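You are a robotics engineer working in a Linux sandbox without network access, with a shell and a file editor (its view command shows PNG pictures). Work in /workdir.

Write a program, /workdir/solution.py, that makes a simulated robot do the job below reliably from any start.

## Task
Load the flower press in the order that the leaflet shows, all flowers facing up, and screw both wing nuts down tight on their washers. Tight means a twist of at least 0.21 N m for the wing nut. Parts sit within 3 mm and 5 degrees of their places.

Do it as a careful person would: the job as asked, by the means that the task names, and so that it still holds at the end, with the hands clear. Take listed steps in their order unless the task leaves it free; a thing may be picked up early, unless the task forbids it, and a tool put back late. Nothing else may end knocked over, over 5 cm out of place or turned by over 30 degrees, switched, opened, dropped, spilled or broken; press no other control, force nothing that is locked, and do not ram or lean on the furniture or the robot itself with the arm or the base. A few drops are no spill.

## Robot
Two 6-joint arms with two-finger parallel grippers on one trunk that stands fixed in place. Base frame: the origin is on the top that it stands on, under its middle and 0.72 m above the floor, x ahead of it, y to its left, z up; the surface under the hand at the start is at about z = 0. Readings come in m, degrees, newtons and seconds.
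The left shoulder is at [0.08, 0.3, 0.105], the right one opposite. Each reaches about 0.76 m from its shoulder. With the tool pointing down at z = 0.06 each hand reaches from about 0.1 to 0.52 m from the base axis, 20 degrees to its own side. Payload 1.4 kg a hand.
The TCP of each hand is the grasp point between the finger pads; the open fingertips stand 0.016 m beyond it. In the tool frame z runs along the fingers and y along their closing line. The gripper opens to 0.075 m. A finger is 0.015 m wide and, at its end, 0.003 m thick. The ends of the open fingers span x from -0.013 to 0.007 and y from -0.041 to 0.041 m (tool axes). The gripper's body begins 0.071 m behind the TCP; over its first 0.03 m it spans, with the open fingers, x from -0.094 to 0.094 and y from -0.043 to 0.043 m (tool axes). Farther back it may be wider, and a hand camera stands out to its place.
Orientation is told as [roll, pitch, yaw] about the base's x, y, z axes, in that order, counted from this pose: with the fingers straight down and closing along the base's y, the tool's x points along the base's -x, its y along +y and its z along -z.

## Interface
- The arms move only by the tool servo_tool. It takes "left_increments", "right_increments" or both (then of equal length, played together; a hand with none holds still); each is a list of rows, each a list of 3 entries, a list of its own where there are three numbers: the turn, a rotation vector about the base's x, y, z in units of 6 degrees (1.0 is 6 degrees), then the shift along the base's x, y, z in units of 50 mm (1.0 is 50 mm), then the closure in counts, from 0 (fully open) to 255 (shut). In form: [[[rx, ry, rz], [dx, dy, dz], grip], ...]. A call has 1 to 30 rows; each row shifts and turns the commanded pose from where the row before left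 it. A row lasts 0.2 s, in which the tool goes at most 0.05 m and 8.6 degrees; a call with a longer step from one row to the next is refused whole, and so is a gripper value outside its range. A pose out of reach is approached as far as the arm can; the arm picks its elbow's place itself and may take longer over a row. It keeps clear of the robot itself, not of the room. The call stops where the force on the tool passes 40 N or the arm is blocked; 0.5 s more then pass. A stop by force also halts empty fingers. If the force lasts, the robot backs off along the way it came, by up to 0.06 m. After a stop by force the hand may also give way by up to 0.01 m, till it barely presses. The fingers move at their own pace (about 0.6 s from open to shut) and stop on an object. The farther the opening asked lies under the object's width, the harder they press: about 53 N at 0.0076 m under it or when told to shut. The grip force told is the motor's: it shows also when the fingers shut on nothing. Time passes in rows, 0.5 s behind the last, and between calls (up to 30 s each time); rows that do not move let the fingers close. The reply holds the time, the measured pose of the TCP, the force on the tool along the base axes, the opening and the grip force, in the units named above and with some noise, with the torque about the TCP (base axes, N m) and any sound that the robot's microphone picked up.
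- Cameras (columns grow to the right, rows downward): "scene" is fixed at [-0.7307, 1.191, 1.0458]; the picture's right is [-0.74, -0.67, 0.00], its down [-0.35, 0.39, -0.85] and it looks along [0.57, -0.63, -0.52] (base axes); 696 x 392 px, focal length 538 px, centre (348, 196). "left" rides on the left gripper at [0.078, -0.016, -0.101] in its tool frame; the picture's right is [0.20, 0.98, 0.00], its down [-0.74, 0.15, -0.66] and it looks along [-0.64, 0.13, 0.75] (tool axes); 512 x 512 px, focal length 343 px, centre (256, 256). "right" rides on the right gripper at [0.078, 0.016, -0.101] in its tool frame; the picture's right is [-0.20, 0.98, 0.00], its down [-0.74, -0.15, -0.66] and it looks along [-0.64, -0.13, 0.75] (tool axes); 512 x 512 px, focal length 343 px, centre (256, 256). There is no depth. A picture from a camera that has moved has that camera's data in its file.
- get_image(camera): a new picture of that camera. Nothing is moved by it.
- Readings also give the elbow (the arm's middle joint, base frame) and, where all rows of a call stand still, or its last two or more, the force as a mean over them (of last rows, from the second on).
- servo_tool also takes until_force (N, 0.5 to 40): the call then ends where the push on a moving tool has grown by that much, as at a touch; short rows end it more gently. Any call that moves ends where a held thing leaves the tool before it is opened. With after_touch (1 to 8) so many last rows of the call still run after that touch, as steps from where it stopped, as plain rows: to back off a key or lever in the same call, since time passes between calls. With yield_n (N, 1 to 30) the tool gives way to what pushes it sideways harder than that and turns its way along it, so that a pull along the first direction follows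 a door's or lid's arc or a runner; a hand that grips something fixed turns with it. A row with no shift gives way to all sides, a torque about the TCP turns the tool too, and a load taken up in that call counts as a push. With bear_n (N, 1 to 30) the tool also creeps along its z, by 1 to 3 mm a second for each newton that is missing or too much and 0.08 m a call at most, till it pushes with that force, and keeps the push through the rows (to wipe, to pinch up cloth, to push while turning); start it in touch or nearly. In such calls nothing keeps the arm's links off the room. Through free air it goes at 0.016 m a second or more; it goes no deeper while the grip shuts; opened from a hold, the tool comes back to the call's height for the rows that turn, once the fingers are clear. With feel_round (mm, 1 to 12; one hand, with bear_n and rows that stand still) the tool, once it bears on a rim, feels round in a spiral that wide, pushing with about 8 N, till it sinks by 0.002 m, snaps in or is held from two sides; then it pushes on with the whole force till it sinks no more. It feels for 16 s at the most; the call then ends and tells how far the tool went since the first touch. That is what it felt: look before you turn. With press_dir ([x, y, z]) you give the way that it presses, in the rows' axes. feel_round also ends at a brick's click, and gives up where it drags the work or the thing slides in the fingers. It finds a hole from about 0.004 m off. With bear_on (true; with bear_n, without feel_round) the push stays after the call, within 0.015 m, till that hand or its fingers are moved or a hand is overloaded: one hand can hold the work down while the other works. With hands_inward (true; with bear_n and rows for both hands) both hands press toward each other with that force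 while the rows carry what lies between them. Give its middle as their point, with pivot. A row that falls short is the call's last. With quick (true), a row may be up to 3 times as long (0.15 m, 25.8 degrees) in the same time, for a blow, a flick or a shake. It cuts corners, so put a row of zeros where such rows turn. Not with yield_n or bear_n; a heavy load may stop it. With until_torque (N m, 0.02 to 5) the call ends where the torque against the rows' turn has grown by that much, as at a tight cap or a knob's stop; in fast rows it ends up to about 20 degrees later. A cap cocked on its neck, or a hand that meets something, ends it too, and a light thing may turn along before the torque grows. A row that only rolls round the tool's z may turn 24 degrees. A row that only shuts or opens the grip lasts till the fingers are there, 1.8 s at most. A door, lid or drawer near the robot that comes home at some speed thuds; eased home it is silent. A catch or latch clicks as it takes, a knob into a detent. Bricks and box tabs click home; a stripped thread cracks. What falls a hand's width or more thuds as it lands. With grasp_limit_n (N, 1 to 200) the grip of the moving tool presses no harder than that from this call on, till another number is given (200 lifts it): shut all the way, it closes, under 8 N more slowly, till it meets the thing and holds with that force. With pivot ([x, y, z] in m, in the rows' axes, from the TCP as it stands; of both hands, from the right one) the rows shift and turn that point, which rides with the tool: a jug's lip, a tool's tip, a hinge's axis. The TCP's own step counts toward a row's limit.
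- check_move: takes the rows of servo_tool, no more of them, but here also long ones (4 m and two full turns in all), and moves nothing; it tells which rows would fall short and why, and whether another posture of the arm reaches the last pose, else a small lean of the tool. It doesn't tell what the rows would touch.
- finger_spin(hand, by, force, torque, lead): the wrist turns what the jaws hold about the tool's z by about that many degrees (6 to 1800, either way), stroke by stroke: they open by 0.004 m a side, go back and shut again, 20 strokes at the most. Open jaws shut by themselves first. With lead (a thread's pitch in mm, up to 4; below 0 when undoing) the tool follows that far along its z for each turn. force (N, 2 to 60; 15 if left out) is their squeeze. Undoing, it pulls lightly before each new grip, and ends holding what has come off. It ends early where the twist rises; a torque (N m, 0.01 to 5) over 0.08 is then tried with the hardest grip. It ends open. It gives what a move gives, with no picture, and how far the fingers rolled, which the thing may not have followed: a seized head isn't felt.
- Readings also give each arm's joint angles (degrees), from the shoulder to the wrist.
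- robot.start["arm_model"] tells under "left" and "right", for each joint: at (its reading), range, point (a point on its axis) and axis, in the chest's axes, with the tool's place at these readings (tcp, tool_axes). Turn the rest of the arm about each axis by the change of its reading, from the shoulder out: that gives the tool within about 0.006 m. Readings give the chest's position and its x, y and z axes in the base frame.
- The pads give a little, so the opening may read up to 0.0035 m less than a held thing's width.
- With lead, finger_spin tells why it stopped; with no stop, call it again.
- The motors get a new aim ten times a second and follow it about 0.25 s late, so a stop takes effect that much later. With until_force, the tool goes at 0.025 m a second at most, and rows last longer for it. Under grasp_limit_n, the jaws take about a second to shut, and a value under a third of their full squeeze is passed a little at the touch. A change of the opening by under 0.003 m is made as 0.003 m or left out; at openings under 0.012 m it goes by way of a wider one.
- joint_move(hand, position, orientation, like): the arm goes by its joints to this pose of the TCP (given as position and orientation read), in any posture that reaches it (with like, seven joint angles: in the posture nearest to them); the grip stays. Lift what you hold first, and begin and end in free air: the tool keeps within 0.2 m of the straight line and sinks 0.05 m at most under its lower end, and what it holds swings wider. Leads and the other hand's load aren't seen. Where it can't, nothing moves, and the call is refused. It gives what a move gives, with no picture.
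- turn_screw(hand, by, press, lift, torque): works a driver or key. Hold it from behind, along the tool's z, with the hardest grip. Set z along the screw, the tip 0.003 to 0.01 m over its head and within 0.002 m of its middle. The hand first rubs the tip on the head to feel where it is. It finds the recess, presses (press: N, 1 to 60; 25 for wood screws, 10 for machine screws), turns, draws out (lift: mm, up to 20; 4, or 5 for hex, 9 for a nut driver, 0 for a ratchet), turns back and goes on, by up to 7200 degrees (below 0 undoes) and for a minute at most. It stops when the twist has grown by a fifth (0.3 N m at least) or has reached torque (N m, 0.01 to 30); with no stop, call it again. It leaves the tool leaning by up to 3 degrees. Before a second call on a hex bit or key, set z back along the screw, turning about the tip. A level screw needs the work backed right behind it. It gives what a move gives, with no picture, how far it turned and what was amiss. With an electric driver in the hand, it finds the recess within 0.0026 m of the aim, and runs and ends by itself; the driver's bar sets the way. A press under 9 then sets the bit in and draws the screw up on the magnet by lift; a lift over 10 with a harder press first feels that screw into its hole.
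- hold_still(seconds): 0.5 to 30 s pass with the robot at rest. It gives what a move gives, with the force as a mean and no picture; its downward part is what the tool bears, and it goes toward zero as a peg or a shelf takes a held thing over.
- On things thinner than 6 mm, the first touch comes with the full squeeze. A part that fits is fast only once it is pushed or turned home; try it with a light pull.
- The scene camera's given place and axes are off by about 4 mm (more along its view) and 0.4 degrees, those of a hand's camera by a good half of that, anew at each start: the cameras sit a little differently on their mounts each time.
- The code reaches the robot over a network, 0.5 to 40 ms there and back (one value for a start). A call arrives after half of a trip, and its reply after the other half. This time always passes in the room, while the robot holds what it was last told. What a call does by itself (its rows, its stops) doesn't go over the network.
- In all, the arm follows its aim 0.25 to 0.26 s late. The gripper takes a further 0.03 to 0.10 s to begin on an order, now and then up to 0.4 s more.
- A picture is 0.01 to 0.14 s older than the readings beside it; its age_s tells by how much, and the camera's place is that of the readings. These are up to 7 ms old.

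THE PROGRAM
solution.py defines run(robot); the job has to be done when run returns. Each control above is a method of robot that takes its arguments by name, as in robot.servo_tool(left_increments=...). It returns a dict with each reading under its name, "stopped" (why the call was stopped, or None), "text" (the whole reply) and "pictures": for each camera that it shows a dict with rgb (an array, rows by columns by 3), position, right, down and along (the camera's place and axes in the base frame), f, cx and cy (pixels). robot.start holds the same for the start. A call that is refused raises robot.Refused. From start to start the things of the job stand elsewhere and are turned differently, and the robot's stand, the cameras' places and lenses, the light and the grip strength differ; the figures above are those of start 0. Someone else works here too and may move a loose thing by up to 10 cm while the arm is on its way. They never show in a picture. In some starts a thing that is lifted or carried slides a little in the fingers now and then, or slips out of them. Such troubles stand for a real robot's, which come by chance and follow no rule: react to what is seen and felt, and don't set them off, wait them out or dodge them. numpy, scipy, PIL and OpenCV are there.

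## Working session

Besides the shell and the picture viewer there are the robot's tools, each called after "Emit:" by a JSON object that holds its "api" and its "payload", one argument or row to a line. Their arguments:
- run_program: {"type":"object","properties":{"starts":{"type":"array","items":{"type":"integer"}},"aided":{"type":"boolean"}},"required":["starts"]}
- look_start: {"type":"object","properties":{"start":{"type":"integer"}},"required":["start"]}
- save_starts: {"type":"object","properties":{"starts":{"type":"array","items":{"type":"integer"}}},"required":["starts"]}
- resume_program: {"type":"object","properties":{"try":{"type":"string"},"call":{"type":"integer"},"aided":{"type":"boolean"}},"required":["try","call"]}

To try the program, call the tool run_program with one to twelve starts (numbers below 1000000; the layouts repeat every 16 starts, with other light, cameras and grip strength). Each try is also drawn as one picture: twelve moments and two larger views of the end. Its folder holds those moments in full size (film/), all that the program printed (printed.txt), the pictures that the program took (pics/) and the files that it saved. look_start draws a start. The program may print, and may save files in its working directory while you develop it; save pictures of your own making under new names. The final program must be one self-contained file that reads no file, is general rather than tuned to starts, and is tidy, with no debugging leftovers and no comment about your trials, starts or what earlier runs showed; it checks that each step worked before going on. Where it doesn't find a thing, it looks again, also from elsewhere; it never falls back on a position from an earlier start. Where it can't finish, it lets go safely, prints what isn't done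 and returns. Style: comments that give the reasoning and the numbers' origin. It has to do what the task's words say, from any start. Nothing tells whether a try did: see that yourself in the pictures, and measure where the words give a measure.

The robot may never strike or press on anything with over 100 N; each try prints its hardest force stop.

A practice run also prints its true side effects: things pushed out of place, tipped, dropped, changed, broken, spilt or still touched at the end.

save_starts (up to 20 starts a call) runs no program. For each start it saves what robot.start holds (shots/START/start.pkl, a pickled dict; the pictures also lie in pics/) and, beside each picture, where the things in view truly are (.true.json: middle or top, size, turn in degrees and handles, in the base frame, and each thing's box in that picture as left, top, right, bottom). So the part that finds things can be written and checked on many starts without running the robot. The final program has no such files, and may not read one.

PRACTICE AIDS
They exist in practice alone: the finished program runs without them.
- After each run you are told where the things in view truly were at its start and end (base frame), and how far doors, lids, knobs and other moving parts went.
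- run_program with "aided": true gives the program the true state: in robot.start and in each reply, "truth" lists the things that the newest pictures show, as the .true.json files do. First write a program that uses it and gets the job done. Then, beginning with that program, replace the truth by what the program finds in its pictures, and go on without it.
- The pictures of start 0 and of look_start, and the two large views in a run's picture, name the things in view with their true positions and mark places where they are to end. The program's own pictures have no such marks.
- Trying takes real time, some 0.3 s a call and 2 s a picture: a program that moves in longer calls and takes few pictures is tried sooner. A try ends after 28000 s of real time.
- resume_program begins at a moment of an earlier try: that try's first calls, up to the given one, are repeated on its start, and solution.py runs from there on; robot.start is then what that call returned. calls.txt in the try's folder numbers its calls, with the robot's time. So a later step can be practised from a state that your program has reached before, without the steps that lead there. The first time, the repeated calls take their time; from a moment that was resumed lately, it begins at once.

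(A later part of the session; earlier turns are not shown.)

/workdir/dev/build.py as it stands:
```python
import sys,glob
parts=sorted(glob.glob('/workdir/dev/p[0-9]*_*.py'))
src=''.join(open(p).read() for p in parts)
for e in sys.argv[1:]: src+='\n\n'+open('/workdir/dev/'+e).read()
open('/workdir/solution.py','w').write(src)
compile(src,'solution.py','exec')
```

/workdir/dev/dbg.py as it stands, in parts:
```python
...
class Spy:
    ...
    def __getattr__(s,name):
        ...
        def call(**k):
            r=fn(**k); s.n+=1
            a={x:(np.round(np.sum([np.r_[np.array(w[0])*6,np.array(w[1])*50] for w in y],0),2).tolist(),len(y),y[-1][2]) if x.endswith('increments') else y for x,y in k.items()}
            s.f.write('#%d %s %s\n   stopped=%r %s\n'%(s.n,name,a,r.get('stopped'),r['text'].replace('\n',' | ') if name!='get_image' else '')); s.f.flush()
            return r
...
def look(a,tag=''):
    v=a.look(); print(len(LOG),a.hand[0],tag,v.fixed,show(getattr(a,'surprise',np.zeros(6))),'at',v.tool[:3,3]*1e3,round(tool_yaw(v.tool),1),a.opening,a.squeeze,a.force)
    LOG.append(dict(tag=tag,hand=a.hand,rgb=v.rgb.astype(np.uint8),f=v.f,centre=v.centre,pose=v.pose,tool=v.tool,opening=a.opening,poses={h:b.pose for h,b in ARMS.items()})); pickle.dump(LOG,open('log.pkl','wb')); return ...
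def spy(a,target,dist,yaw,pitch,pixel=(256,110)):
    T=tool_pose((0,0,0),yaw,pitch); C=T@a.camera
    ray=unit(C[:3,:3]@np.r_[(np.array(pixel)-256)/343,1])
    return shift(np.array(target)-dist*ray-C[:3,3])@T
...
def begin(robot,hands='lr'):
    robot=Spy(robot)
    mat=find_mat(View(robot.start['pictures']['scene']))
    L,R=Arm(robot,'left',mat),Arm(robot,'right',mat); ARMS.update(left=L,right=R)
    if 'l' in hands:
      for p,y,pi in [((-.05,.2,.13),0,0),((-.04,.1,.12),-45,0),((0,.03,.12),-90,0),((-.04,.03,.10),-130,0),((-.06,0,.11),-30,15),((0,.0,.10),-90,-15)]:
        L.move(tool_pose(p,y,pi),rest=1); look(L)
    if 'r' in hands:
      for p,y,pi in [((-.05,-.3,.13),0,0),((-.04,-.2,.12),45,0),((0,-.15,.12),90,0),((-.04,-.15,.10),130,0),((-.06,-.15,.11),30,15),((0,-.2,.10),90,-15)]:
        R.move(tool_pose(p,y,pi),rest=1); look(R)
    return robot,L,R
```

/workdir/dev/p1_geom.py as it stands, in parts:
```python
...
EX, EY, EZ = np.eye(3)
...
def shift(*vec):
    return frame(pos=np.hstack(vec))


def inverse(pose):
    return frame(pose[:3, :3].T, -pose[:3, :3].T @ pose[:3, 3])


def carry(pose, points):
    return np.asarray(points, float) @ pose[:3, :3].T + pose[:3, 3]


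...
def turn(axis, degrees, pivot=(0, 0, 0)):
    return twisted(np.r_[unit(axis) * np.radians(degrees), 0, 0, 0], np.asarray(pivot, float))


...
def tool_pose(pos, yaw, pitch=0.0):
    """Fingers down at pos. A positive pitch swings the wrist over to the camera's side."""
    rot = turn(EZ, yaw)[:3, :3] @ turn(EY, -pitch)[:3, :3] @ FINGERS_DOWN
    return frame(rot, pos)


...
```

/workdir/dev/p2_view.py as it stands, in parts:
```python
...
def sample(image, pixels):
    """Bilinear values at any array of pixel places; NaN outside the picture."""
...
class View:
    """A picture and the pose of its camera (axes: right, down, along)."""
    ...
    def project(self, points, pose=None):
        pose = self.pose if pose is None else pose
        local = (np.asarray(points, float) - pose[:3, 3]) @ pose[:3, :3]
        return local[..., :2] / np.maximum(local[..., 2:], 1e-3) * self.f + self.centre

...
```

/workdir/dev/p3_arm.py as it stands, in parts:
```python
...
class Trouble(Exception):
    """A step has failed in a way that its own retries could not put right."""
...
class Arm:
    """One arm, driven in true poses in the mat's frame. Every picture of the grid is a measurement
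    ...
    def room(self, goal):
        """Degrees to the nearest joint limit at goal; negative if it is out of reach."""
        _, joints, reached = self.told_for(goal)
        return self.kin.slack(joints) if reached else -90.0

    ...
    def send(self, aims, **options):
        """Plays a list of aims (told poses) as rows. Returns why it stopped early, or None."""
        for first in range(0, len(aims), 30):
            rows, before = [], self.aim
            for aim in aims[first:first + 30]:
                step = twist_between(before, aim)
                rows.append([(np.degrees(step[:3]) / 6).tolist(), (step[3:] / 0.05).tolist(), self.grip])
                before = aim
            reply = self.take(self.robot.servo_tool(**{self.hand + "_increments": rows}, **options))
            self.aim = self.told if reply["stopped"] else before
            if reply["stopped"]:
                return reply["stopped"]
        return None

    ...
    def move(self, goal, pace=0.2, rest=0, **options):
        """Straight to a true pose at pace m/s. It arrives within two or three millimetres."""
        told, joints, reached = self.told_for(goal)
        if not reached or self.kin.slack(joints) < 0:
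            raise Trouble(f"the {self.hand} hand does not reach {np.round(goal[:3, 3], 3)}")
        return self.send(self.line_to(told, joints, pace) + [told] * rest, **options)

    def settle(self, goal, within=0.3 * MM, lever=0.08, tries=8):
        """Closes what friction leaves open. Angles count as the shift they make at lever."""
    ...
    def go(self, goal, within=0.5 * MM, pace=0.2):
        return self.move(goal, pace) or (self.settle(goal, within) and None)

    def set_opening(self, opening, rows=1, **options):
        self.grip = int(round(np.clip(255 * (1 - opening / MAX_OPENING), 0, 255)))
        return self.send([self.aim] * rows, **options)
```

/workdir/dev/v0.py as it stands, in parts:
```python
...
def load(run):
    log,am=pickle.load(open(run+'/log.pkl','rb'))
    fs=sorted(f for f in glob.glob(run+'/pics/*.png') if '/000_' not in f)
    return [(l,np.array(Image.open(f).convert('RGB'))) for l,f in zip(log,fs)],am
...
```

```bash
cd /workdir/dev
python3 - <<'E'
import re
s=open('p3_arm.py').read()
s=s.replace('''            self.aim = self.told if reply["stopped"] else before
            if reply["stopped"]:
                return reply["stopped"]
''','''            short = "out of reach" in reply["text"]
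            self.aim = self.told if reply["stopped"] or short else before
            if short:
                raise Trouble(f"the {self.hand} arm cannot follow its path")
            if reply["stopped"]:
                return reply["stopped"]
''')
open('p3_arm.py','w').write(s)
E
cat > e4.py <<'E'
def run(robot):
    robot,L,R=begin(robot,'l')
    L.move(tool_pose((-.05,.25,.13),0))
    for p,y,pi in [((-.05,-.3,.13),0,0),((-.04,-.2,.12),45,0),((0,-.15,.12),90,0),((-.04,-.15,.10),130,0),((-.06,-.15,.11),30,15)]:
        R.move(tool_pose(p,y,pi),rest=1); look(R)
    R.move(tool_pose((-.04,-.2,.12),90,0))
    R.move(tool_pose((-.04,-.2,.12),90,-35))
    for y in (0,-45,-90):
      try:
        L.move(tool_pose((-.04,.08,.085),y),rest=2); look(L); look(R,'fingers')
      except Trouble as e: print(e)
    L.set_opening(0); look(R,'fingers'); look(L,'shut')
    R.move(tool_pose((-.05,-.35,.13),45))
    L.set_opening(.064)
    L.move(tool_pose((-.02,.227,.1),0),rest=2); look(L)
    L.go(tool_pose((-.02,.227,.05),0)); look(L)
    g=tool_pose((-.02,.227,.029),0); L.move(g,.05); print(L.settle(g,.0005)); look(L,'down')
    L.set_opening(0,grasp_limit_n=8); look(L,'gripped')
    L.move(tool_pose((-.02,.227,.09),0),.1,rest=1); look(L,'lifted')
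    L.move(tool_pose((0,.02,.09),-90),rest=1); look(L,'over')
    g=tool_pose((0,.02,.076),-90); L.move(g,.05); print(L.settle(g,.0005)); look(L,'close')
    for z in (.070,.064,.05,.035):
        L.move(tool_pose((0,.02,z),-90),.03,rest=1); look(L,'z%g'%z)
    L.set_opening(.064); look(L,'open')
    L.move(tool_pose((0,.02,.1),-90),rest=1); look(L,'up')
E
python3 build.py dbg.py e4.py
```

```text
(no output)
```

Emit:
{"api": "run_program", "payload": {
  "starts": [8]
}}

```text
start 8: the program crashed; ended at 33 s after 24 calls; force stops 0; side effects: none; picture: runs/010_start8/film.png
truly, at the start (base frame, m): corrugated card pad middle [0.275, 0.195, 0.017], turned 0.0 degrees; flower blotter middle [0.275, -0.177, 0.016], turned 0.0 degrees; corrugated card pad middle [0.275, 0.277, 0.017], turned 0.0 degrees; flower blotter middle [0.275, -0.259, 0.016], turned 0.0 degrees; corrugated card pad middle [0.275, 0.359, 0.017], turned 0.0 degrees; flower blotter middle [0.275, -0.095, 0.016], turned 0.0 degrees; corrugated card pad middle [0.275, 0.441, 0.017], turned 0.0 degrees; flower press lid middle [0.275, -0.34, 0.02], turned 0.0 degrees; flower press base middle [0.275, 0.05, 0.033], turned -90.0 degrees; project board middle [0.275, 0.05, 0.008], turned -90.0 degrees; leaflet middle [0.513, 0.103, 0.273], turned -90.0 degrees; filled resin mould middle [0.7, 0.33, 0.146], turned 90.0 degrees; yellow t-shirt middle [0.14, 0.64, 0.032], its own corners (two of the hem, then the upper outer ends) [[0.144, 0.561, 0.001], [0.141, 0.633, 0.001], [0.244, 0.679, 0.001], [0.065, 0.579, 0.001]], the middle of its top edge [0.165, 0.734, 0.002], 21% lying open; round gift tag middle [0.715, -0.332, 0.154], turned 90.0 degrees; dish of teal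 paint middle [0.71, 0.44, 0.148], turned 90.0 degrees
truly, at the end (base frame, m): corrugated card pad middle [0.275, 0.195, 0.017], turned 0.0 degrees; flower blotter middle [0.275, -0.177, 0.016], turned 0.0 degrees; corrugated card pad middle [0.275, 0.277, 0.017], turned 0.0 degrees; flower blotter middle [0.275, -0.259, 0.016], turned 0.0 degrees; corrugated card pad middle [0.275, 0.359, 0.017], turned 0.0 degrees; flower blotter middle [0.275, -0.095, 0.016], turned 0.0 degrees; corrugated card pad middle [0.275, 0.441, 0.017], turned 0.0 degrees; flower press lid middle [0.275, -0.34, 0.02], turned 0.0 degrees; washer middle [0.19, 0.025, 0.017], turned -90.0 degrees; washer middle [0.19, -0.025, 0.017], turned -90.0 degrees; wing nut middle [0.117, -0.044, 0.005], turned 38.0 degrees; flower press base middle [0.275, 0.05, 0.033], turned -90.0 degrees; project board middle [0.275, 0.05, 0.008], turned -90.0 degrees; leaflet middle [0.513, 0.103, 0.273], turned -90.0 degrees; yellow t-shirt middle [0.14, 0.64, 0.032], its own corners (two of the hem, then the upper outer ends) [[0.144, 0.561, 0.001], [0.141, 0.633, 0.001], [0.244, 0.679, 0.001], [0.065, 0.579, 0.001]], the middle of its top edge [0.165, 0.734, 0.002], 21% lying open
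0 l  True [ -0.81   4.5    6.67   7.22 -13.8    7.47] at [-51.57 193.6  132.59] 5.9 0.0749 0.0 [ 3.8 -0.1  2.5]
1 l  True [-0.05  0.07 -0.02 -5.12  2.82 -0.69] at [-45.48 103.15 119.23] -44.2 0.0749 0.1 [-2.5  4.  -3.1]
2 l  True [ 0.11  0.06  0.13  1.   -1.27  1.45] at [ -0.78  28.76 121.45] -89.1 0.0749 0.0 [ 2.2 -3.   1.4]
3 l  True [-0.28  0.2   0.03 -0.13 -0.08 -1.25] at [-40.55  32.08  99.83] -129.3 0.0749 0.0 [ 3.4 -5.2  1.8]
4 l  True [-0.02  0.31 -0.23 -0.14  0.39  0.94] at [-61.25   1.07 111.04] -31.3 0.0749 0.0 [ 0.8 -2.5  1.1]
5 l  True [-0.08 -0.03  0.23  1.87  0.74 -0.43] at [  2.85  -0.01 100.95] -88.9 0.0749 0.1 [-4.4  7.5 -1.9]
6 r  True [-1.23 -2.47 -1.61 -4.22 -3.13 -7.81] at [ -48.67 -307.97  126.2 ] -1.2 0.0749 0.0 [3.4 0.1 2.2]
7 r  True [ 0.01 -0.19  0.06 -3.42 -1.   -1.89] at [ -41.51 -199.73  117.94] 44.5 0.0749 0.1 [-4.7 -2.9 -3. ]
8 r  True [-0.2  -0.24 -0.16 -1.81  2.22  0.95] at [  -2.42 -149.21  121.6 ] 89.1 0.0749 0.0 [-2.1 -2.9 -1.8]
9 r  True [-0.14  0.02  0.02 -0.71 -0.39  0.23] at [ -41.78 -153.28  101.06] -230.9 0.0749 0.0 [4.1 4.  1.3]
10 r  True [ 0.12  0.05  0.1   1.56 -0.17  0.62] at [ -62.72 -151.91  111.49] 30.8 0.0749 0.0 [3.6 3.3 3.1]
Traceback (most recent call last):
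  File "solution.py", line 640, in run
    R.move(tool_pose((-.04,-.2,.12),90,-35))
    ~~~~~~^^^^^^^^^^^^^^^^^^^^^^^^^^^^^^^^^^
  File "solution.py", line 571, in move
    raise Trouble(f"the {self.hand} hand does not reach {np.round(goal[:3, 3], 3)}")
<run_path>.Trouble: the right hand does not reach [-0.04 -0.2   0.12]
```

```bash
cd /workdir/dev; sed -i 's/90,-35))/90,30))/' e4.py; python3 build.py dbg.py e4.py
cat > off.py <<'E'
import sys,pickle,glob,json
import numpy as np
exec(''.join(open(p).read() for p in sorted(glob.glob('/workdir/dev/p[0-9]*_*.py'))))
np.set_printoptions(linewidth=200,suppress=True,precision=2)
class Fake:
    def __init__(s,n): s.start=pickle.load(open(f'/workdir/shots/{n}/start.pkl','rb'))
def arms(n=0,mat=None):
    r=Fake(n); mat=shift(.275,.05,0) if mat is None else mat
    return Arm(r,'left',mat),Arm(r,'right',mat)
def views(run):
    out=[]
    for d in pickle.load(open(glob.glob(f'/workdir/runs/{run}*/log.pkl')[0],'rb')):
        v=View(dict(rgb=d['rgb'],f=d['f'],cx=d['centre'][0]+.5,cy=d['centre'][1]+.5,right=EX,down=EY,along=EZ,position=np.zeros(3)))
        v.pose,v.tool,v.d=d['pose'],d['tool'],d; out.append(v)
    return out
E
python3 - <<'E'
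exec(open('off.py').read())
L,R=arms()
print(R.room(tool_pose((-.04,-.2,.12),90,30)),[L.room(tool_pose((-.04,.08,.085),y)) for y in (0,-45,-90)])
E
```

```text
27.665111499293463 [np.float64(21.66579228298941), np.float64(21.501140765949323), np.float64(21.667576265283547)]
```

Emit:
{"api": "run_program", "payload": {
  "starts": [8]
}}

```text
start 8: the program ran to its end; ended at 82 s after 80 calls; force stops 0; side effects: none; picture: runs/011_start8/film.png
truly, at the start (base frame, m): corrugated card pad middle [0.275, 0.195, 0.017], turned 0.0 degrees; flower blotter middle [0.275, -0.177, 0.016], turned 0.0 degrees; corrugated card pad middle [0.275, 0.277, 0.017], turned 0.0 degrees; flower blotter middle [0.275, -0.259, 0.016], turned 0.0 degrees; corrugated card pad middle [0.275, 0.359, 0.017], turned 0.0 degrees; flower blotter middle [0.275, -0.095, 0.016], turned 0.0 degrees; corrugated card pad middle [0.275, 0.441, 0.017], turned 0.0 degrees; flower press lid middle [0.275, -0.34, 0.02], turned 0.0 degrees; flower press base middle [0.275, 0.05, 0.033], turned -90.0 degrees; project board middle [0.275, 0.05, 0.008], turned -90.0 degrees; leaflet middle [0.513, 0.103, 0.273], turned -90.0 degrees; filled resin mould middle [0.7, 0.33, 0.146], turned 90.0 degrees; yellow t-shirt middle [0.14, 0.64, 0.032], its own corners (two of the hem, then the upper outer ends) [[0.144, 0.561, 0.001], [0.141, 0.633, 0.001], [0.244, 0.679, 0.001], [0.065, 0.579, 0.001]], the middle of its top edge [0.165, 0.734, 0.002], 21% lying open; round gift tag middle [0.715, -0.332, 0.154], turned 90.0 degrees; dish of teal paint middle [0.71, 0.44, 0.148], turned 90.0 degrees
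truly, at the end (base frame, m): corrugated card pad middle [0.275, 0.195, 0.017], turned 0.0 degrees; flower blotter middle [0.275, -0.177, 0.016], turned 0.0 degrees; corrugated card pad middle [0.275, 0.051, 0.02], turned -90.0 degrees; flower blotter middle [0.275, -0.259, 0.016], turned 0.0 degrees; corrugated card pad middle [0.275, 0.359, 0.017], turned 0.0 degrees; flower blotter middle [0.275, -0.095, 0.016], turned 0.0 degrees; corrugated card pad middle [0.275, 0.441, 0.017], turned 0.0 degrees; flower press lid middle [0.275, -0.34, 0.02], turned 0.0 degrees; washer middle [0.19, 0.025, 0.017], turned -90.0 degrees; washer middle [0.19, -0.025, 0.017], turned -90.0 degrees; wing nut middle [0.117, -0.044, 0.005], turned 38.0 degrees; flower press base middle [0.275, 0.05, 0.033], turned -90.0 degrees; project board middle [0.275, 0.05, 0.008], turned -90.0 degrees; leaflet middle [0.513, 0.103, 0.273], turned -90.0 degrees; leaflet middle [0.037, -0.403, -0.187], turned -90.0 degrees
49 0.0 [4.1 4.  1.3]
10 r  True [ 0.09 -0.02  0.13  1.19  0.01  0.51] at [ -61.54 -150.86  111.62] 30.6 0.0749 0.0 [3.5 3.4 3.1]
11 l  True [ 0.26  0.11 -0.32 -0.39 -1.01  0.33] at [-40.53  83.17  85.03] -0.8 0.0749 0.1 [-4.8  2.7 -1.2]
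12 r fingers True [ 0.11 -0.13 -0.11 -0.24 -0.57  0.4 ] at [ -39.98 -201.1   120.07] 89.3 0.0749 0.1 [2.7 1.4 2.6]
13 l  True [-0.04 -0.06  0.03  0.49  0.13 -0.77] at [-39.7   81.06  85.12] -44.5 0.0749 0.0 [ 3.6 -4.1  1.6]
14 r fingers True [-0.01  0.01  0.02  0.15 -0.09  0.14] at [ -39.98 -201.17  120.07] 89.3 0.0749 0.1 [2.7 1.4 2.6]
15 l  True [ 0.08  0.13  0.07 -0.27 -0.71  0.54] at [-39.89  81.09  85.82] -89.0 0.0749 0.0 [ 3.1 -3.2  2.2]
16 r fingers True [-0.01  0.   -0.   -0.07  0.01  0.05] at [ -40.04 -201.18  120.03] 89.3 0.0749 0.1 [2.7 1.4 2.6]
17 r fingers True [-0.04  0.04  0.04  0.29 -0.02  0.19] at [ -39.97 -201.21  120.2 ] 89.3 0.0749 0.1 [2.7 1.4 2.6]
18 l shut True [-0.02 -0.12 -0.02  0.09  0.3  -0.12] at [-39.75  80.96  85.86] -89.4 0.0 37.8 [-2.3  3.4 -2.9]
19 l  True [ 0.33 -0.03  0.07  0.19 -0.74  0.45] at [-18.59 227.38 100.52] -0.5 0.064 0.0 [-2.6 -0.1 -1.2]
20 l  True [-0.31  0.34 -0.08  1.51  0.1   0.41] at [-18.86 227.06  50.58] -0.1 0.064 0.1 [-3.7  1.  -0.7]
0.00021290533766749913
21 l down True [0.12 0.16 0.12 0.3  0.18 0.13] at [-19.69 227.91  29.42] 0.0 0.064 0.0 [ 1.1 -0.3  1.7]
22 l gripped True [-0.06  0.06 -0.02  0.34  0.35 -0.18] at [-19.85 227.63  29.22] -0.0 0.0538 6.6 [-3.8  0.9 -0.4]
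23 l lifted True [ 0.21 -0.28  0.14 -1.02 -0.75 -0.52] at [-18.82 227.01  90.13] 0.1 0.0538 6.2 [-0.3  0.5 -3.1]
24 l over True [ 0.1  -0.    0.07  0.35 -0.01  0.22] at [ 1.77 19.58 92.35] -89.2 0.0538 6.5 [ 2.2 -2.6  1.7]
0.00041833598541900457
25 l close True [-0.01  0.16  0.06  0.02 -0.02 -0.27] at [-0.4  20.18 76.45] -89.9 0.0538 5.8 [ 1.8 -1.8  1.8]
26 l z0.07 True [ 0.   -0.11 -0.17 -0.04 -0.55  0.44] at [-0.31 20.22 73.88] -89.9 0.0538 6.6 [-1.  -0.1  2. ]
27 l z0.064 True [-0.    0.01 -0.   -0.09  0.11  0.02] at [-0.17 20.67 67.04] -90.0 0.0538 6.6 [-1.1 -0.5  2.3]
28 l z0.05 True [ 0.01  0.11 -0.03  0.51  0.25  0.14] at [ 0.47 20.71 53.01] -90.0 0.0538 6.0 [ 0.  -0.9  2.9]
29 l z0.035 True [-0.02 -0.03  0.13 -0.09  0.56 -0.1 ] at [ 0.18 21.04 37.53] -90.0 0.0538 6.2 [0.3 0.1 2.7]
30 l open True [ 0.05  0.06 -0.01  0.09 -0.11 -0.42] at [ 0.13 21.12 35.94] -90.0 0.0637 0.1 [ 2.5 -3.2  0.8]
31 l up True [-0.06 -0.11  0.06 -0.08 -0.2  -0.02] at [ 0.92 19.59 97.76] -90.0 0.0637 0.0 [-1.  -1.  -4.6]
```

```bash
cd /workdir; cat > dev/lg.py <<'E'
import sys,pickle,glob,cv2,numpy as np
# lg.py run cols scale idx[:x0,y0,x1,y1] ...
log=pickle.load(open(glob.glob('/workdir/runs/%s*/log.pkl'%sys.argv[1])[0],'rb')); cols,scale=int(sys.argv[2]),float(sys.argv[3]); ims=[]
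for a in sys.argv[4:]:
    k,_,box=a.partition(':'); d=log[int(k)]; im=d['rgb'][...,::-1]
    if box: x0,y0,x1,y1=map(int,box.split(',')); im=im[y0:y1,x0:x1]
    im=cv2.resize(np.ascontiguousarray(im),None,fx=scale,fy=scale,interpolation=cv2.INTER_AREA if scale<1 else cv2.INTER_CUBIC)
    cv2.putText(im,'%s %s'%(k,d['tag']),(4,14),0,.5,(0,255,0),1); ims.append(im)
h=max(i.shape[0] for i in ims); w=max(i.shape[1] for i in ims); rows=(len(ims)+cols-1)//cols
S=np.zeros((rows*h,cols*w,3),np.uint8)
for k,im in enumerate(ims): S[k//cols*h:k//cols*h+im.shape[0],k%cols*w:k%cols*w+im.shape[1]]=im
cv2.imwrite('/tmp/s.png',S)
E
python3 dev/lg.py 011 3 1 12 16 22 25 28 31
```

```text
(no output)
```

View /tmp/s.png

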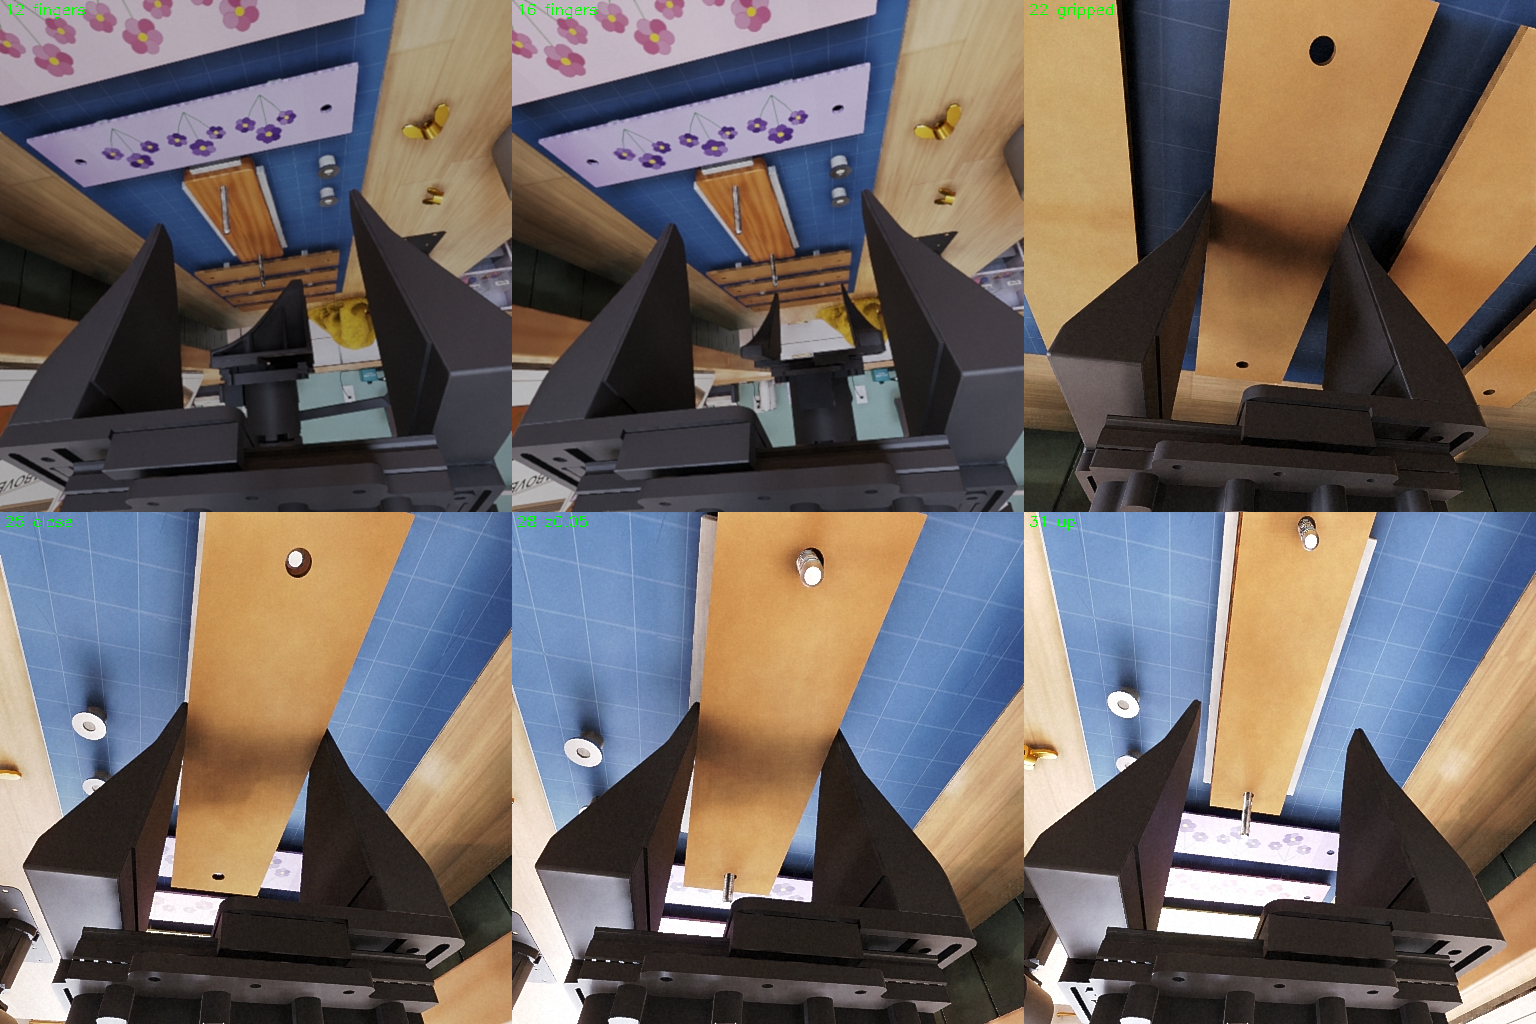

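```bash
cd /workdir/dev; cat > t12.py <<'E'
exec(open('off.py').read())
V=views('011')
out=[]
for k,plane in ((12,'xz'),(16,'yz'),(17,'yz')):
    v=V[k]; T=V[k-1 if k!=17 else 15].tool
    a,b=np.meshgrid(np.arange(-.1,.1,.00025 if 0 else .0004),np.arange(-.13,.03,.0004))
    if plane=='xz':
        y=np.sign((inverse(T)@v.pose)[1,3])*.039; P=np.stack([a,0*a+y,b],-1)
    else: P=np.stack([0*a-.003,a,b],-1)
    im=np.nan_to_num(sample(v.rgb,v.project(carry(T,P)))); im=(np.clip(im/255,0,1)**.5*255).astype(np.uint8)[...,::-1].copy()
    for g in range(-100,101,10):
        x=int((g/1e3+.1)/.0004); cv2.line(im,(x,0),(x,8),(0,255,0) if g else (0,0,255))
        for h in range(-130,31,10): cv2.circle(im,(x,int((h/1e3+.13)/.0004)),1,(0,255,0) if g and h else (0,0,255),-1)
    out.append(im)
cv2.imwrite('/tmp/s.png',np.hstack(out))
E
python3 t12.py
```

```text
(no output)
```

View /tmp/s.png

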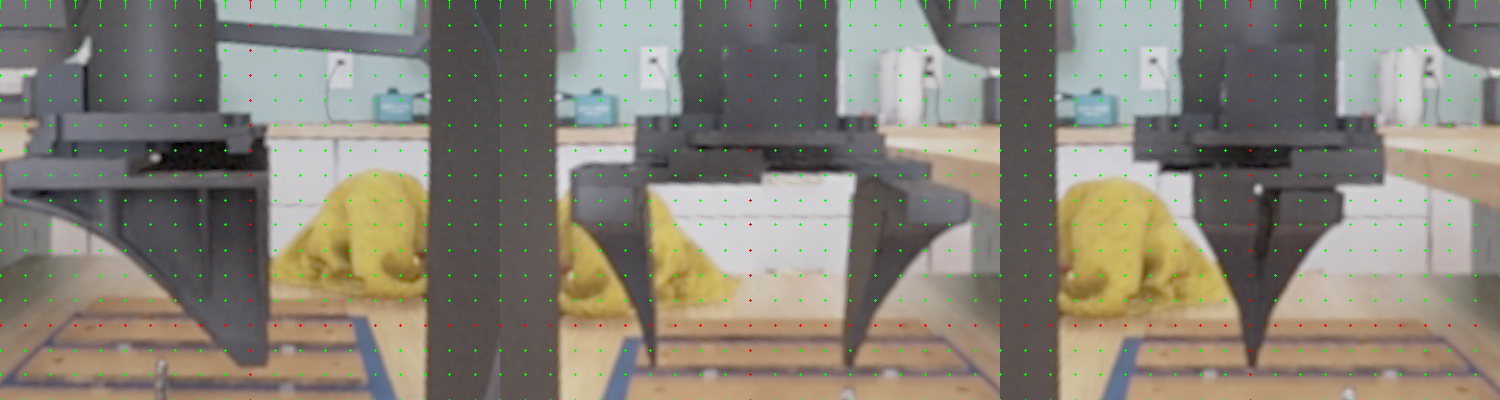

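```bash
cd /workdir/dev
python3 - <<'E'
import json,glob
for n in range(16):
    seen={}
    for f in glob.glob(f'/workdir/shots/{n}/pics/*.true.json'):
        for t in json.load(open(f))['things']:
            if 'nut' in t['name'] and t['centre'][2]>-.01: seen[tuple(t['centre'])]={k:v for k,v in t.items() if k not in('box','name')}
    for s in seen.values(): print(n,s)
E
grep -h -o "wing nut middle[^;]*;" /workdir/runs/*/*.txt | sort | uniq | head
```

```text
1 {'centre': [0.072, 0.054, 0.005], 'size': [0.033, 0.014, 0.017], 'yaw': 112.0, 'tilt': 117, 'foot_top_z': [-0.005, 0.015]}
1 {'centre': [0.099, 0.158, 0.005], 'size': [0.033, 0.014, 0.017], 'yaw': 146.0, 'tilt': 117, 'foot_top_z': [-0.005, 0.015]}
2 {'centre': [0.187, 0.066, 0.011], 'size': [0.033, 0.014, 0.017], 'yaw': -117.0, 'tilt': 117, 'foot_top_z': [0.001, 0.021]}
2 {'centre': [0.08, 0.009, 0.005], 'size': [0.033, 0.014, 0.017], 'yaw': -26.0, 'tilt': 117, 'foot_top_z': [-0.005, 0.015]}
3 {'centre': [0.067, 0.118, 0.005], 'size': [0.033, 0.014, 0.017], 'yaw': -119.0, 'tilt': 117, 'foot_top_z': [-0.005, 0.015]}
4 {'centre': [0.14, 0.143, 0.005], 'size': [0.033, 0.014, 0.017], 'yaw': -67.0, 'tilt': 117, 'foot_top_z': [-0.005, 0.015]}
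5 {'centre': [0.096, 0.089, 0.005], 'size': [0.033, 0.014, 0.017], 'yaw': 111.0, 'tilt': 117, 'foot_top_z': [-0.005, 0.015]}
5 {'centre': [0.114, 0.153, 0.005], 'size': [0.033, 0.014, 0.017], 'yaw': -105.0, 'tilt': 117, 'foot_top_z': [-0.005, 0.015]}
6 {'centre': [0.097, -0.013, 0.005], 'size': [0.033, 0.014, 0.017], 'yaw': -6.0, 'tilt': 117, 'foot_top_z': [-0.005, 0.015]}
7 {'centre': [0.216, 0.135, 0.011], 'size': [0.033, 0.014, 0.017], 'yaw': -102.0, 'tilt': 117, 'foot_top_z': [0.001, 0.021]}
7 {'centre': [0.121, -0.071, 0.005], 'size': [0.033, 0.014, 0.017], 'yaw': 115.0, 'tilt': 117, 'foot_top_z': [-0.005, 0.015]}
9 {'centre': [0.123, 0.17, 0.005], 'size': [0.033, 0.014, 0.017], 'yaw': -117.0, 'tilt': 117, 'foot_top_z': [-0.005, 0.015]}
9 {'centre': [0.116, -0.067, 0.005], 'size': [0.033, 0.014, 0.017], 'yaw': -61.0, 'tilt': 117, 'foot_top_z': [-0.005, 0.015]}
10 {'centre': [0.07, -0.048, 0.005], 'size': [0.033, 0.014, 0.017], 'yaw': 121.0, 'tilt': 117, 'foot_top_z': [-0.005, 0.015]}
10 {'centre': [0.143, -0.013, 0.006], 'size': [0.033, 0.014, 0.017], 'yaw': -48.0, 'tilt': 98, 'foot_top_z': [-0.006, 0.017]}
11 {'centre': [0.109, -0.058, 0.005], 'size': [0.033, 0.014, 0.017], 'yaw': 147.0, 'tilt': 117, 'foot_top_z': [-0.005, 0.015]}
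12 {'centre': [0.218, 0.265, 0.011], 'size': [0.033, 0.014, 0.017], 'yaw': -92.0, 'tilt': 117, 'foot_top_z': [0.001, 0.021]}
14 {'centre': [0.213, 0.103, 0.011], 'size': [0.033, 0.014, 0.017], 'yaw': -68.0, 'tilt': 117, 'foot_top_z': [0.001, 0.021]}
14 {'centre': [0.144, 0.09, 0.006], 'size': [0.033, 0.014, 0.017], 'yaw': 32.0, 'tilt': 96, 'foot_top_z': [-0.006, 0.018]}
15 {'centre': [0.206, 0.098, 0.011], 'size': [0.033, 0.014, 0.017], 'yaw': -133.0, 'tilt': 117, 'foot_top_z': [0.001, 0.021]}
```

```bash
cd /workdir/dev; python3 - <<'E'
s=open('dbg.py').read()
s=s.replace("r=fn(**k); s.n+=1","r=fn(**k); s.n+=1\n            if r.get('truth'): s.truth=r['truth']")
s=s.replace("opening=a.opening,","opening=a.opening,truth=getattr(a.robot,'truth',None),")
s=s.replace("v=a.look(); print(","v=a.look(); QUIET or print(").replace("LOG=[]","LOG=[]; QUIET=False")
s+='''
def things(robot,name):
    t=robot.truth; t=t['things'] if isinstance(t,dict) else t
    return [x for x in t if name in x['name'] and x['centre'][2]>-.02]
'''
open('dbg.py','w').write(s)
E
cat > e5.py <<'E'
QUIET=True
def run(robot):
    robot,L,R=begin(robot,'l')
    R.move(tool_pose((-.02,-.45,.15),0))
    nuts={}
    for p,y in [((-.12,.1,.13),-90),((-.12,-.03,.13),-90)]:
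        L.move(tool_pose(p,y),rest=1); look(L,'survey')
        for t in things(robot,'nut'): nuts[tuple(t['centre'])]=t
    for c,t in nuts.items():
        p=np.array(c)-[.275,.05,0]; print(t)
        for yaw in (-150,-90,-30,20):
            for px in ((256,120),):
              try:
                g=spy(L,p,.135,yaw,0,px); g[2,3]=max(g[2,3],.045 if p[0]<-.1 else .05)
                L.move(shift(0,0,.05)@g); L.move(g,rest=2); look(L,'nut'); L.move(shift(0,0,.05)@g)
              except Trouble as e: print(yaw,e)
E
python3 build.py dbg.py e5.py
```

```text
(no output)
```

Emit:
{"api": "run_program", "payload": {
  "starts": [14],
  "aided": true
}}

```text
start 14: the program crashed; ended at 13 s after 10 calls; force stops 0; side effects: none; picture: runs/012_start14/film.png
truly, at the start (base frame, m): corrugated card pad middle [0.275, 0.195, 0.017], turned 0.0 degrees; flower blotter middle [0.275, -0.177, 0.016], turned 0.0 degrees; corrugated card pad middle [0.275, 0.277, 0.017], turned 0.0 degrees; flower blotter middle [0.275, -0.259, 0.016], turned 0.0 degrees; corrugated card pad middle [0.275, 0.359, 0.017], turned 0.0 degrees; flower blotter middle [0.275, -0.095, 0.016], turned 0.0 degrees; corrugated card pad middle [0.275, 0.441, 0.017], turned 0.0 degrees; flower press lid middle [0.275, -0.34, 0.02], turned 0.0 degrees; wing nut middle [0.213, 0.103, 0.011], turned -68.0 degrees; wing nut middle [0.144, 0.09, 0.006], turned 32.0 degrees; flower press base middle [0.275, 0.05, 0.033], turned -90.0 degrees; project board middle [0.275, 0.05, 0.008], turned -90.0 degrees; leaflet middle [0.518, 0.072, 0.273], turned -91.0 degrees; yellow t-shirt middle [0.14, 0.64, 0.032], its own corners (two of the hem, then the upper outer ends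) [[0.144, 0.561, 0.001], [0.141, 0.633, 0.001], [0.244, 0.679, 0.001], [0.065, 0.579, 0.001]], the middle of its top edge [0.165, 0.734, 0.002], 21% lying open; gift tag rack middle [0.715, -0.26, 0.147], turned 90.0 degrees; round gift tag middle [0.715, -0.332, 0.154], turned 90.0 degrees
truly, at the end (base frame, m): corrugated card pad middle [0.275, 0.195, 0.017], turned 0.0 degrees; flower blotter middle [0.275, -0.177, 0.016], turned 0.0 degrees; corrugated card pad middle [0.275, 0.277, 0.017], turned 0.0 degrees; flower blotter middle [0.275, -0.259, 0.016], turned 0.0 degrees; corrugated card pad middle [0.275, 0.359, 0.017], turned 0.0 degrees; flower blotter middle [0.275, -0.095, 0.016], turned 0.0 degrees; corrugated card pad middle [0.275, 0.441, 0.017], turned 0.0 degrees; flower press lid middle [0.275, -0.34, 0.02], turned 0.0 degrees; washer middle [0.19, 0.025, 0.017], turned -90.0 degrees; washer middle [0.19, -0.025, 0.017], turned -90.0 degrees; wing nut middle [0.213, 0.103, 0.011], turned -68.0 degrees; wing nut middle [0.144, 0.09, 0.006], turned 32.0 degrees; flower press base middle [0.275, 0.05, 0.033], turned -90.0 degrees; project board middle [0.275, 0.05, 0.008], turned -90.0 degrees; leaflet middle [0.518, 0.072, 0.273], turned -91.0 degrees; gift tag rack middle [0.715, -0.26, 0.147], turned 90.0 degrees
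Traceback (most recent call last):
  File "solution.py", line 641, in run
    robot,L,R=begin(robot,'l')
              ~~~~~^^^^^^^^^^^
  File "solution.py", line 628, in begin
    L.move(tool_pose(p,y,pi),rest=1); look(L)
    ~~~~~~^^^^^^^^^^^^^^^^^^^^^^^^^^
  File "solution.py", line 571, in move
    raise Trouble(f"the {self.hand} hand does not reach {np.round(goal[:3, 3], 3)}")
<run_path>.Trouble: the left hand does not reach [0.  0.  0.1]
```

```bash
cd /workdir/dev; sed -i 's/((0,.0,.10),-90,-15)/((-.02,.0,.10),-90,10)/; s/((0,-.2,.10),90,-15)/((-.02,-.2,.10),90,10)/' dbg.py; python3 build.py dbg.py e5.py
```

```text
(no output)
```

Emit:
{"api": "run_program", "payload": {
  "starts": [14],
  "aided": true
}}

```text
start 14: the program ran to its end; ended at 63 s after 49 calls; force stops 0; side effects: none; picture: runs/013_start14/film.png
truly, at the start (base frame, m): corrugated card pad middle [0.275, 0.195, 0.017], turned 0.0 degrees; flower blotter middle [0.275, -0.177, 0.016], turned 0.0 degrees; corrugated card pad middle [0.275, 0.277, 0.017], turned 0.0 degrees; flower blotter middle [0.275, -0.259, 0.016], turned 0.0 degrees; corrugated card pad middle [0.275, 0.359, 0.017], turned 0.0 degrees; flower blotter middle [0.275, -0.095, 0.016], turned 0.0 degrees; corrugated card pad middle [0.275, 0.441, 0.017], turned 0.0 degrees; flower press lid middle [0.275, -0.34, 0.02], turned 0.0 degrees; wing nut middle [0.213, 0.103, 0.011], turned -68.0 degrees; wing nut middle [0.144, 0.09, 0.006], turned 32.0 degrees; flower press base middle [0.275, 0.05, 0.033], turned -90.0 degrees; project board middle [0.275, 0.05, 0.008], turned -90.0 degrees; leaflet middle [0.518, 0.072, 0.273], turned -91.0 degrees; yellow t-shirt middle [0.14, 0.64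, 0.032], its own corners (two of the hem, then the upper outer ends) [[0.144, 0.561, 0.001], [0.141, 0.633, 0.001], [0.244, 0.679, 0.001], [0.065, 0.579, 0.001]], the middle of its top edge [0.165, 0.734, 0.002], 21% lying open; gift tag rack middle [0.715, -0.26, 0.147], turned 90.0 degrees; round gift tag middle [0.715, -0.332, 0.154], turned 90.0 degrees
truly, at the end (base frame, m): corrugated card pad middle [0.275, 0.195, 0.017], turned 0.0 degrees; flower blotter middle [0.275, -0.177, 0.016], turned 0.0 degrees; corrugated card pad middle [0.275, 0.277, 0.017], turned 0.0 degrees; flower blotter middle [0.275, -0.259, 0.016], turned 0.0 degrees; corrugated card pad middle [0.275, 0.359, 0.017], turned 0.0 degrees; flower blotter middle [0.275, -0.095, 0.016], turned 0.0 degrees; corrugated card pad middle [0.275, 0.441, 0.017], turned 0.0 degrees; flower press lid middle [0.275, -0.34, 0.02], turned 0.0 degrees; washer middle [0.19, 0.025, 0.017], turned -90.0 degrees; wing nut middle [0.213, 0.103, 0.011], turned -68.0 degrees; wing nut middle [0.144, 0.09, 0.006], turned 32.0 degrees; flower press base middle [0.275, 0.05, 0.033], turned -90.0 degrees; project board middle [0.275, 0.05, 0.008], turned -90.0 degrees; leaflet middle [0.518, 0.072, 0.273], turned -91.0 degrees
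{'name': 'wing nut', 'centre': [0.213, 0.103, 0.011], 'size': [0.033, 0.014, 0.017], 'yaw': -68.0, 'tilt': 117, 'foot_top_z': [0.001, 0.021]}
{'name': 'wing nut', 'centre': [0.144, 0.09, 0.006], 'size': [0.033, 0.014, 0.017], 'yaw': 32.0, 'tilt': 96, 'foot_top_z': [-0.006, 0.018]}
```

```bash
cd /workdir/dev; python3 lg.py 013 4 3 $(for k in 8 9 10 11 12 13 14 15; do echo $k:192,56,320,184; done)
```

```text
(no output)
```

View /tmp/s.png

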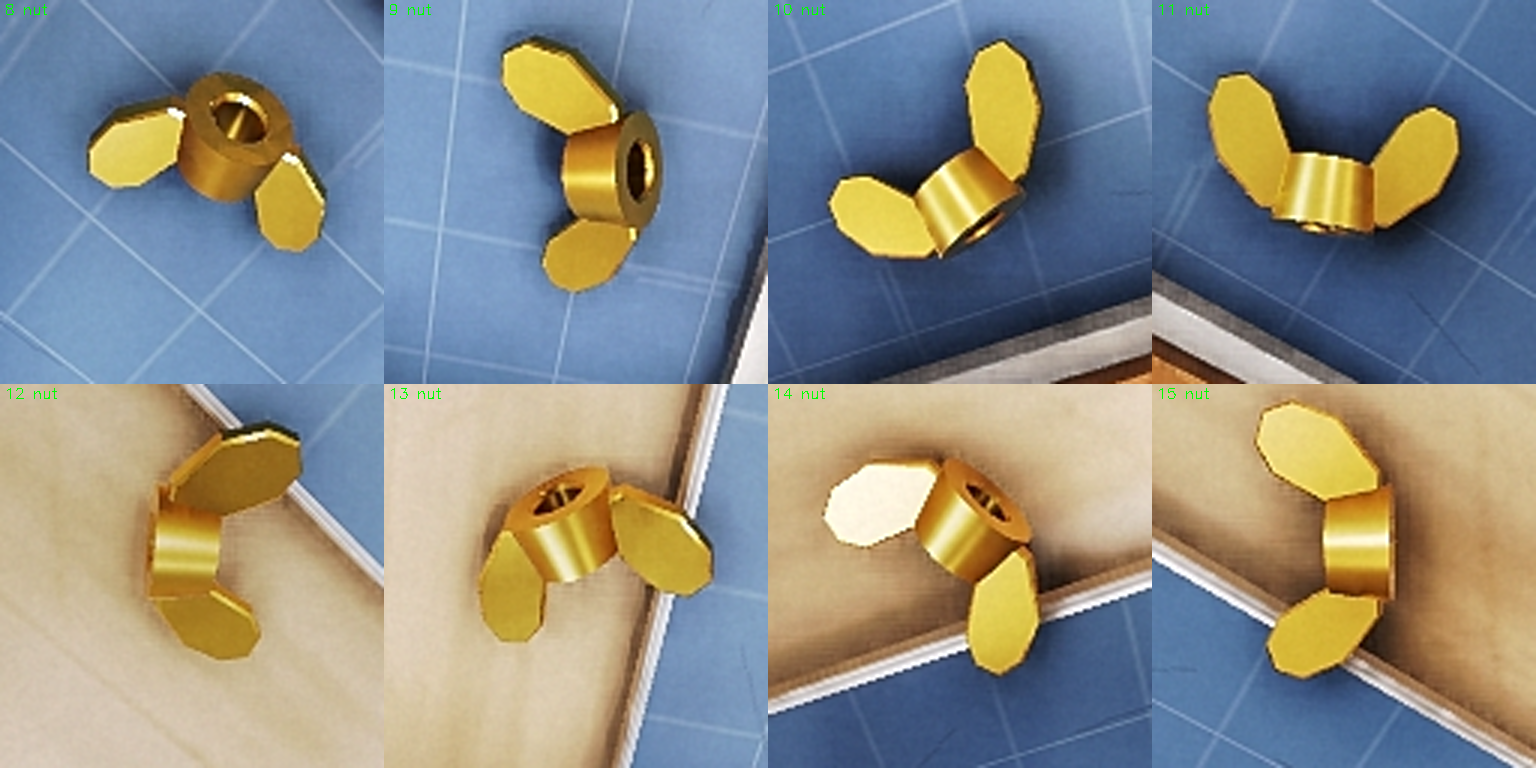

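```bash
cd /workdir/dev; cat > t13.py <<'E'
exec(open('off.py').read())
V=views('013')
out=[]
for sgn in (1,-1):
  N=shift(.213-.275,.103-.05,.011)@turn(EZ,-68)@turn(EX,117*sgn)@shift(0,0,-.0085)
  for k in (9,10,11):
    v=V[k]; s=.0001
    a,b=np.meshgrid(np.arange(-.022,.022,s),np.arange(.022,-.006,-s))
    P=np.stack([a,0*a+sgn*.0012,b],-1)
    im=np.nan_to_num(sample(v.rgb,v.project(carry(N,P)))).astype(np.uint8)[...,::-1].copy()
    for g in range(-20,21,5):
        for h in range(-5,21,5): cv2.circle(im,(int((g/1e3+.022)/s),int((.022-h/1e3)/s)),2,(0,0,0) if g and h else (0,0,255),-1)
    out.append(im)
cv2.imwrite('/tmp/s.png',np.vstack([np.hstack(out[:3]),np.hstack(out[3:])]))
E
python3 t13.py
```

```text
(no output)
```

View /tmp/s.png

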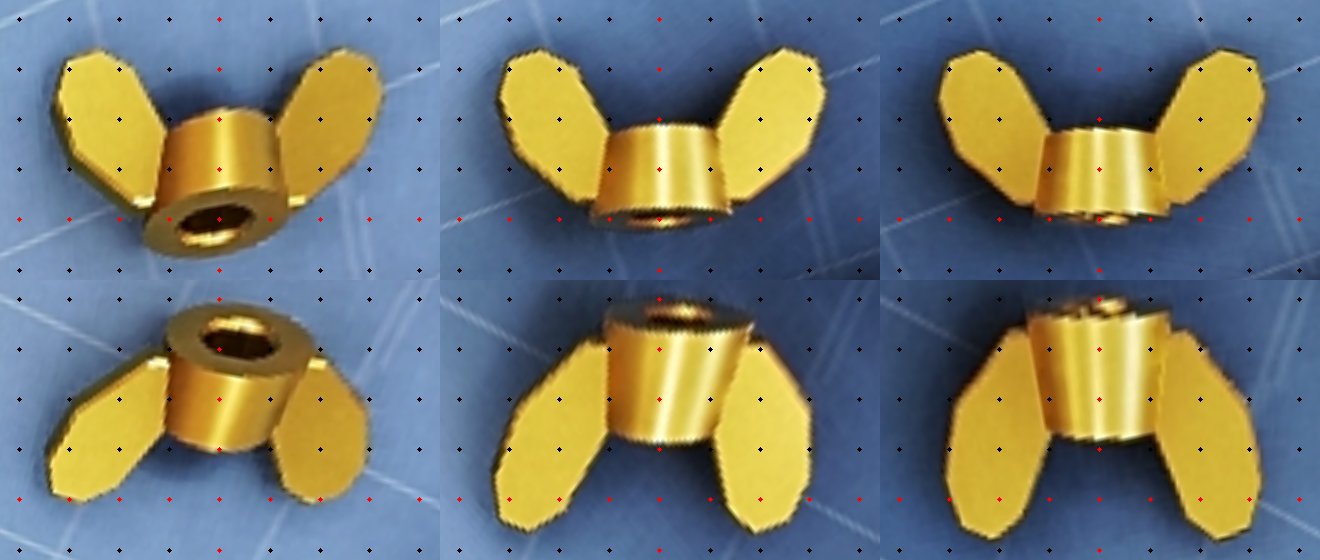

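```bash
cd /workdir/dev
python3 lg.py 013 4 6 7:130,170,194,234 7:320,200,384,264 9:130,170,194,234 9:320,200,384,264; cp /tmp/s.png /tmp/a.png;  python3 lg.py 011 4 6 3:130,170,194,234 3:320,200,384,264 18:225,190,289,254 8:130,200,194,264; python3 -c "
import cv2,numpy as np
cv2.imwrite('/tmp/s.png',np.vstack([cv2.imread('/tmp/a.png'),cv2.imread('/tmp/s.png')]))"
```

```text
(no output)
```

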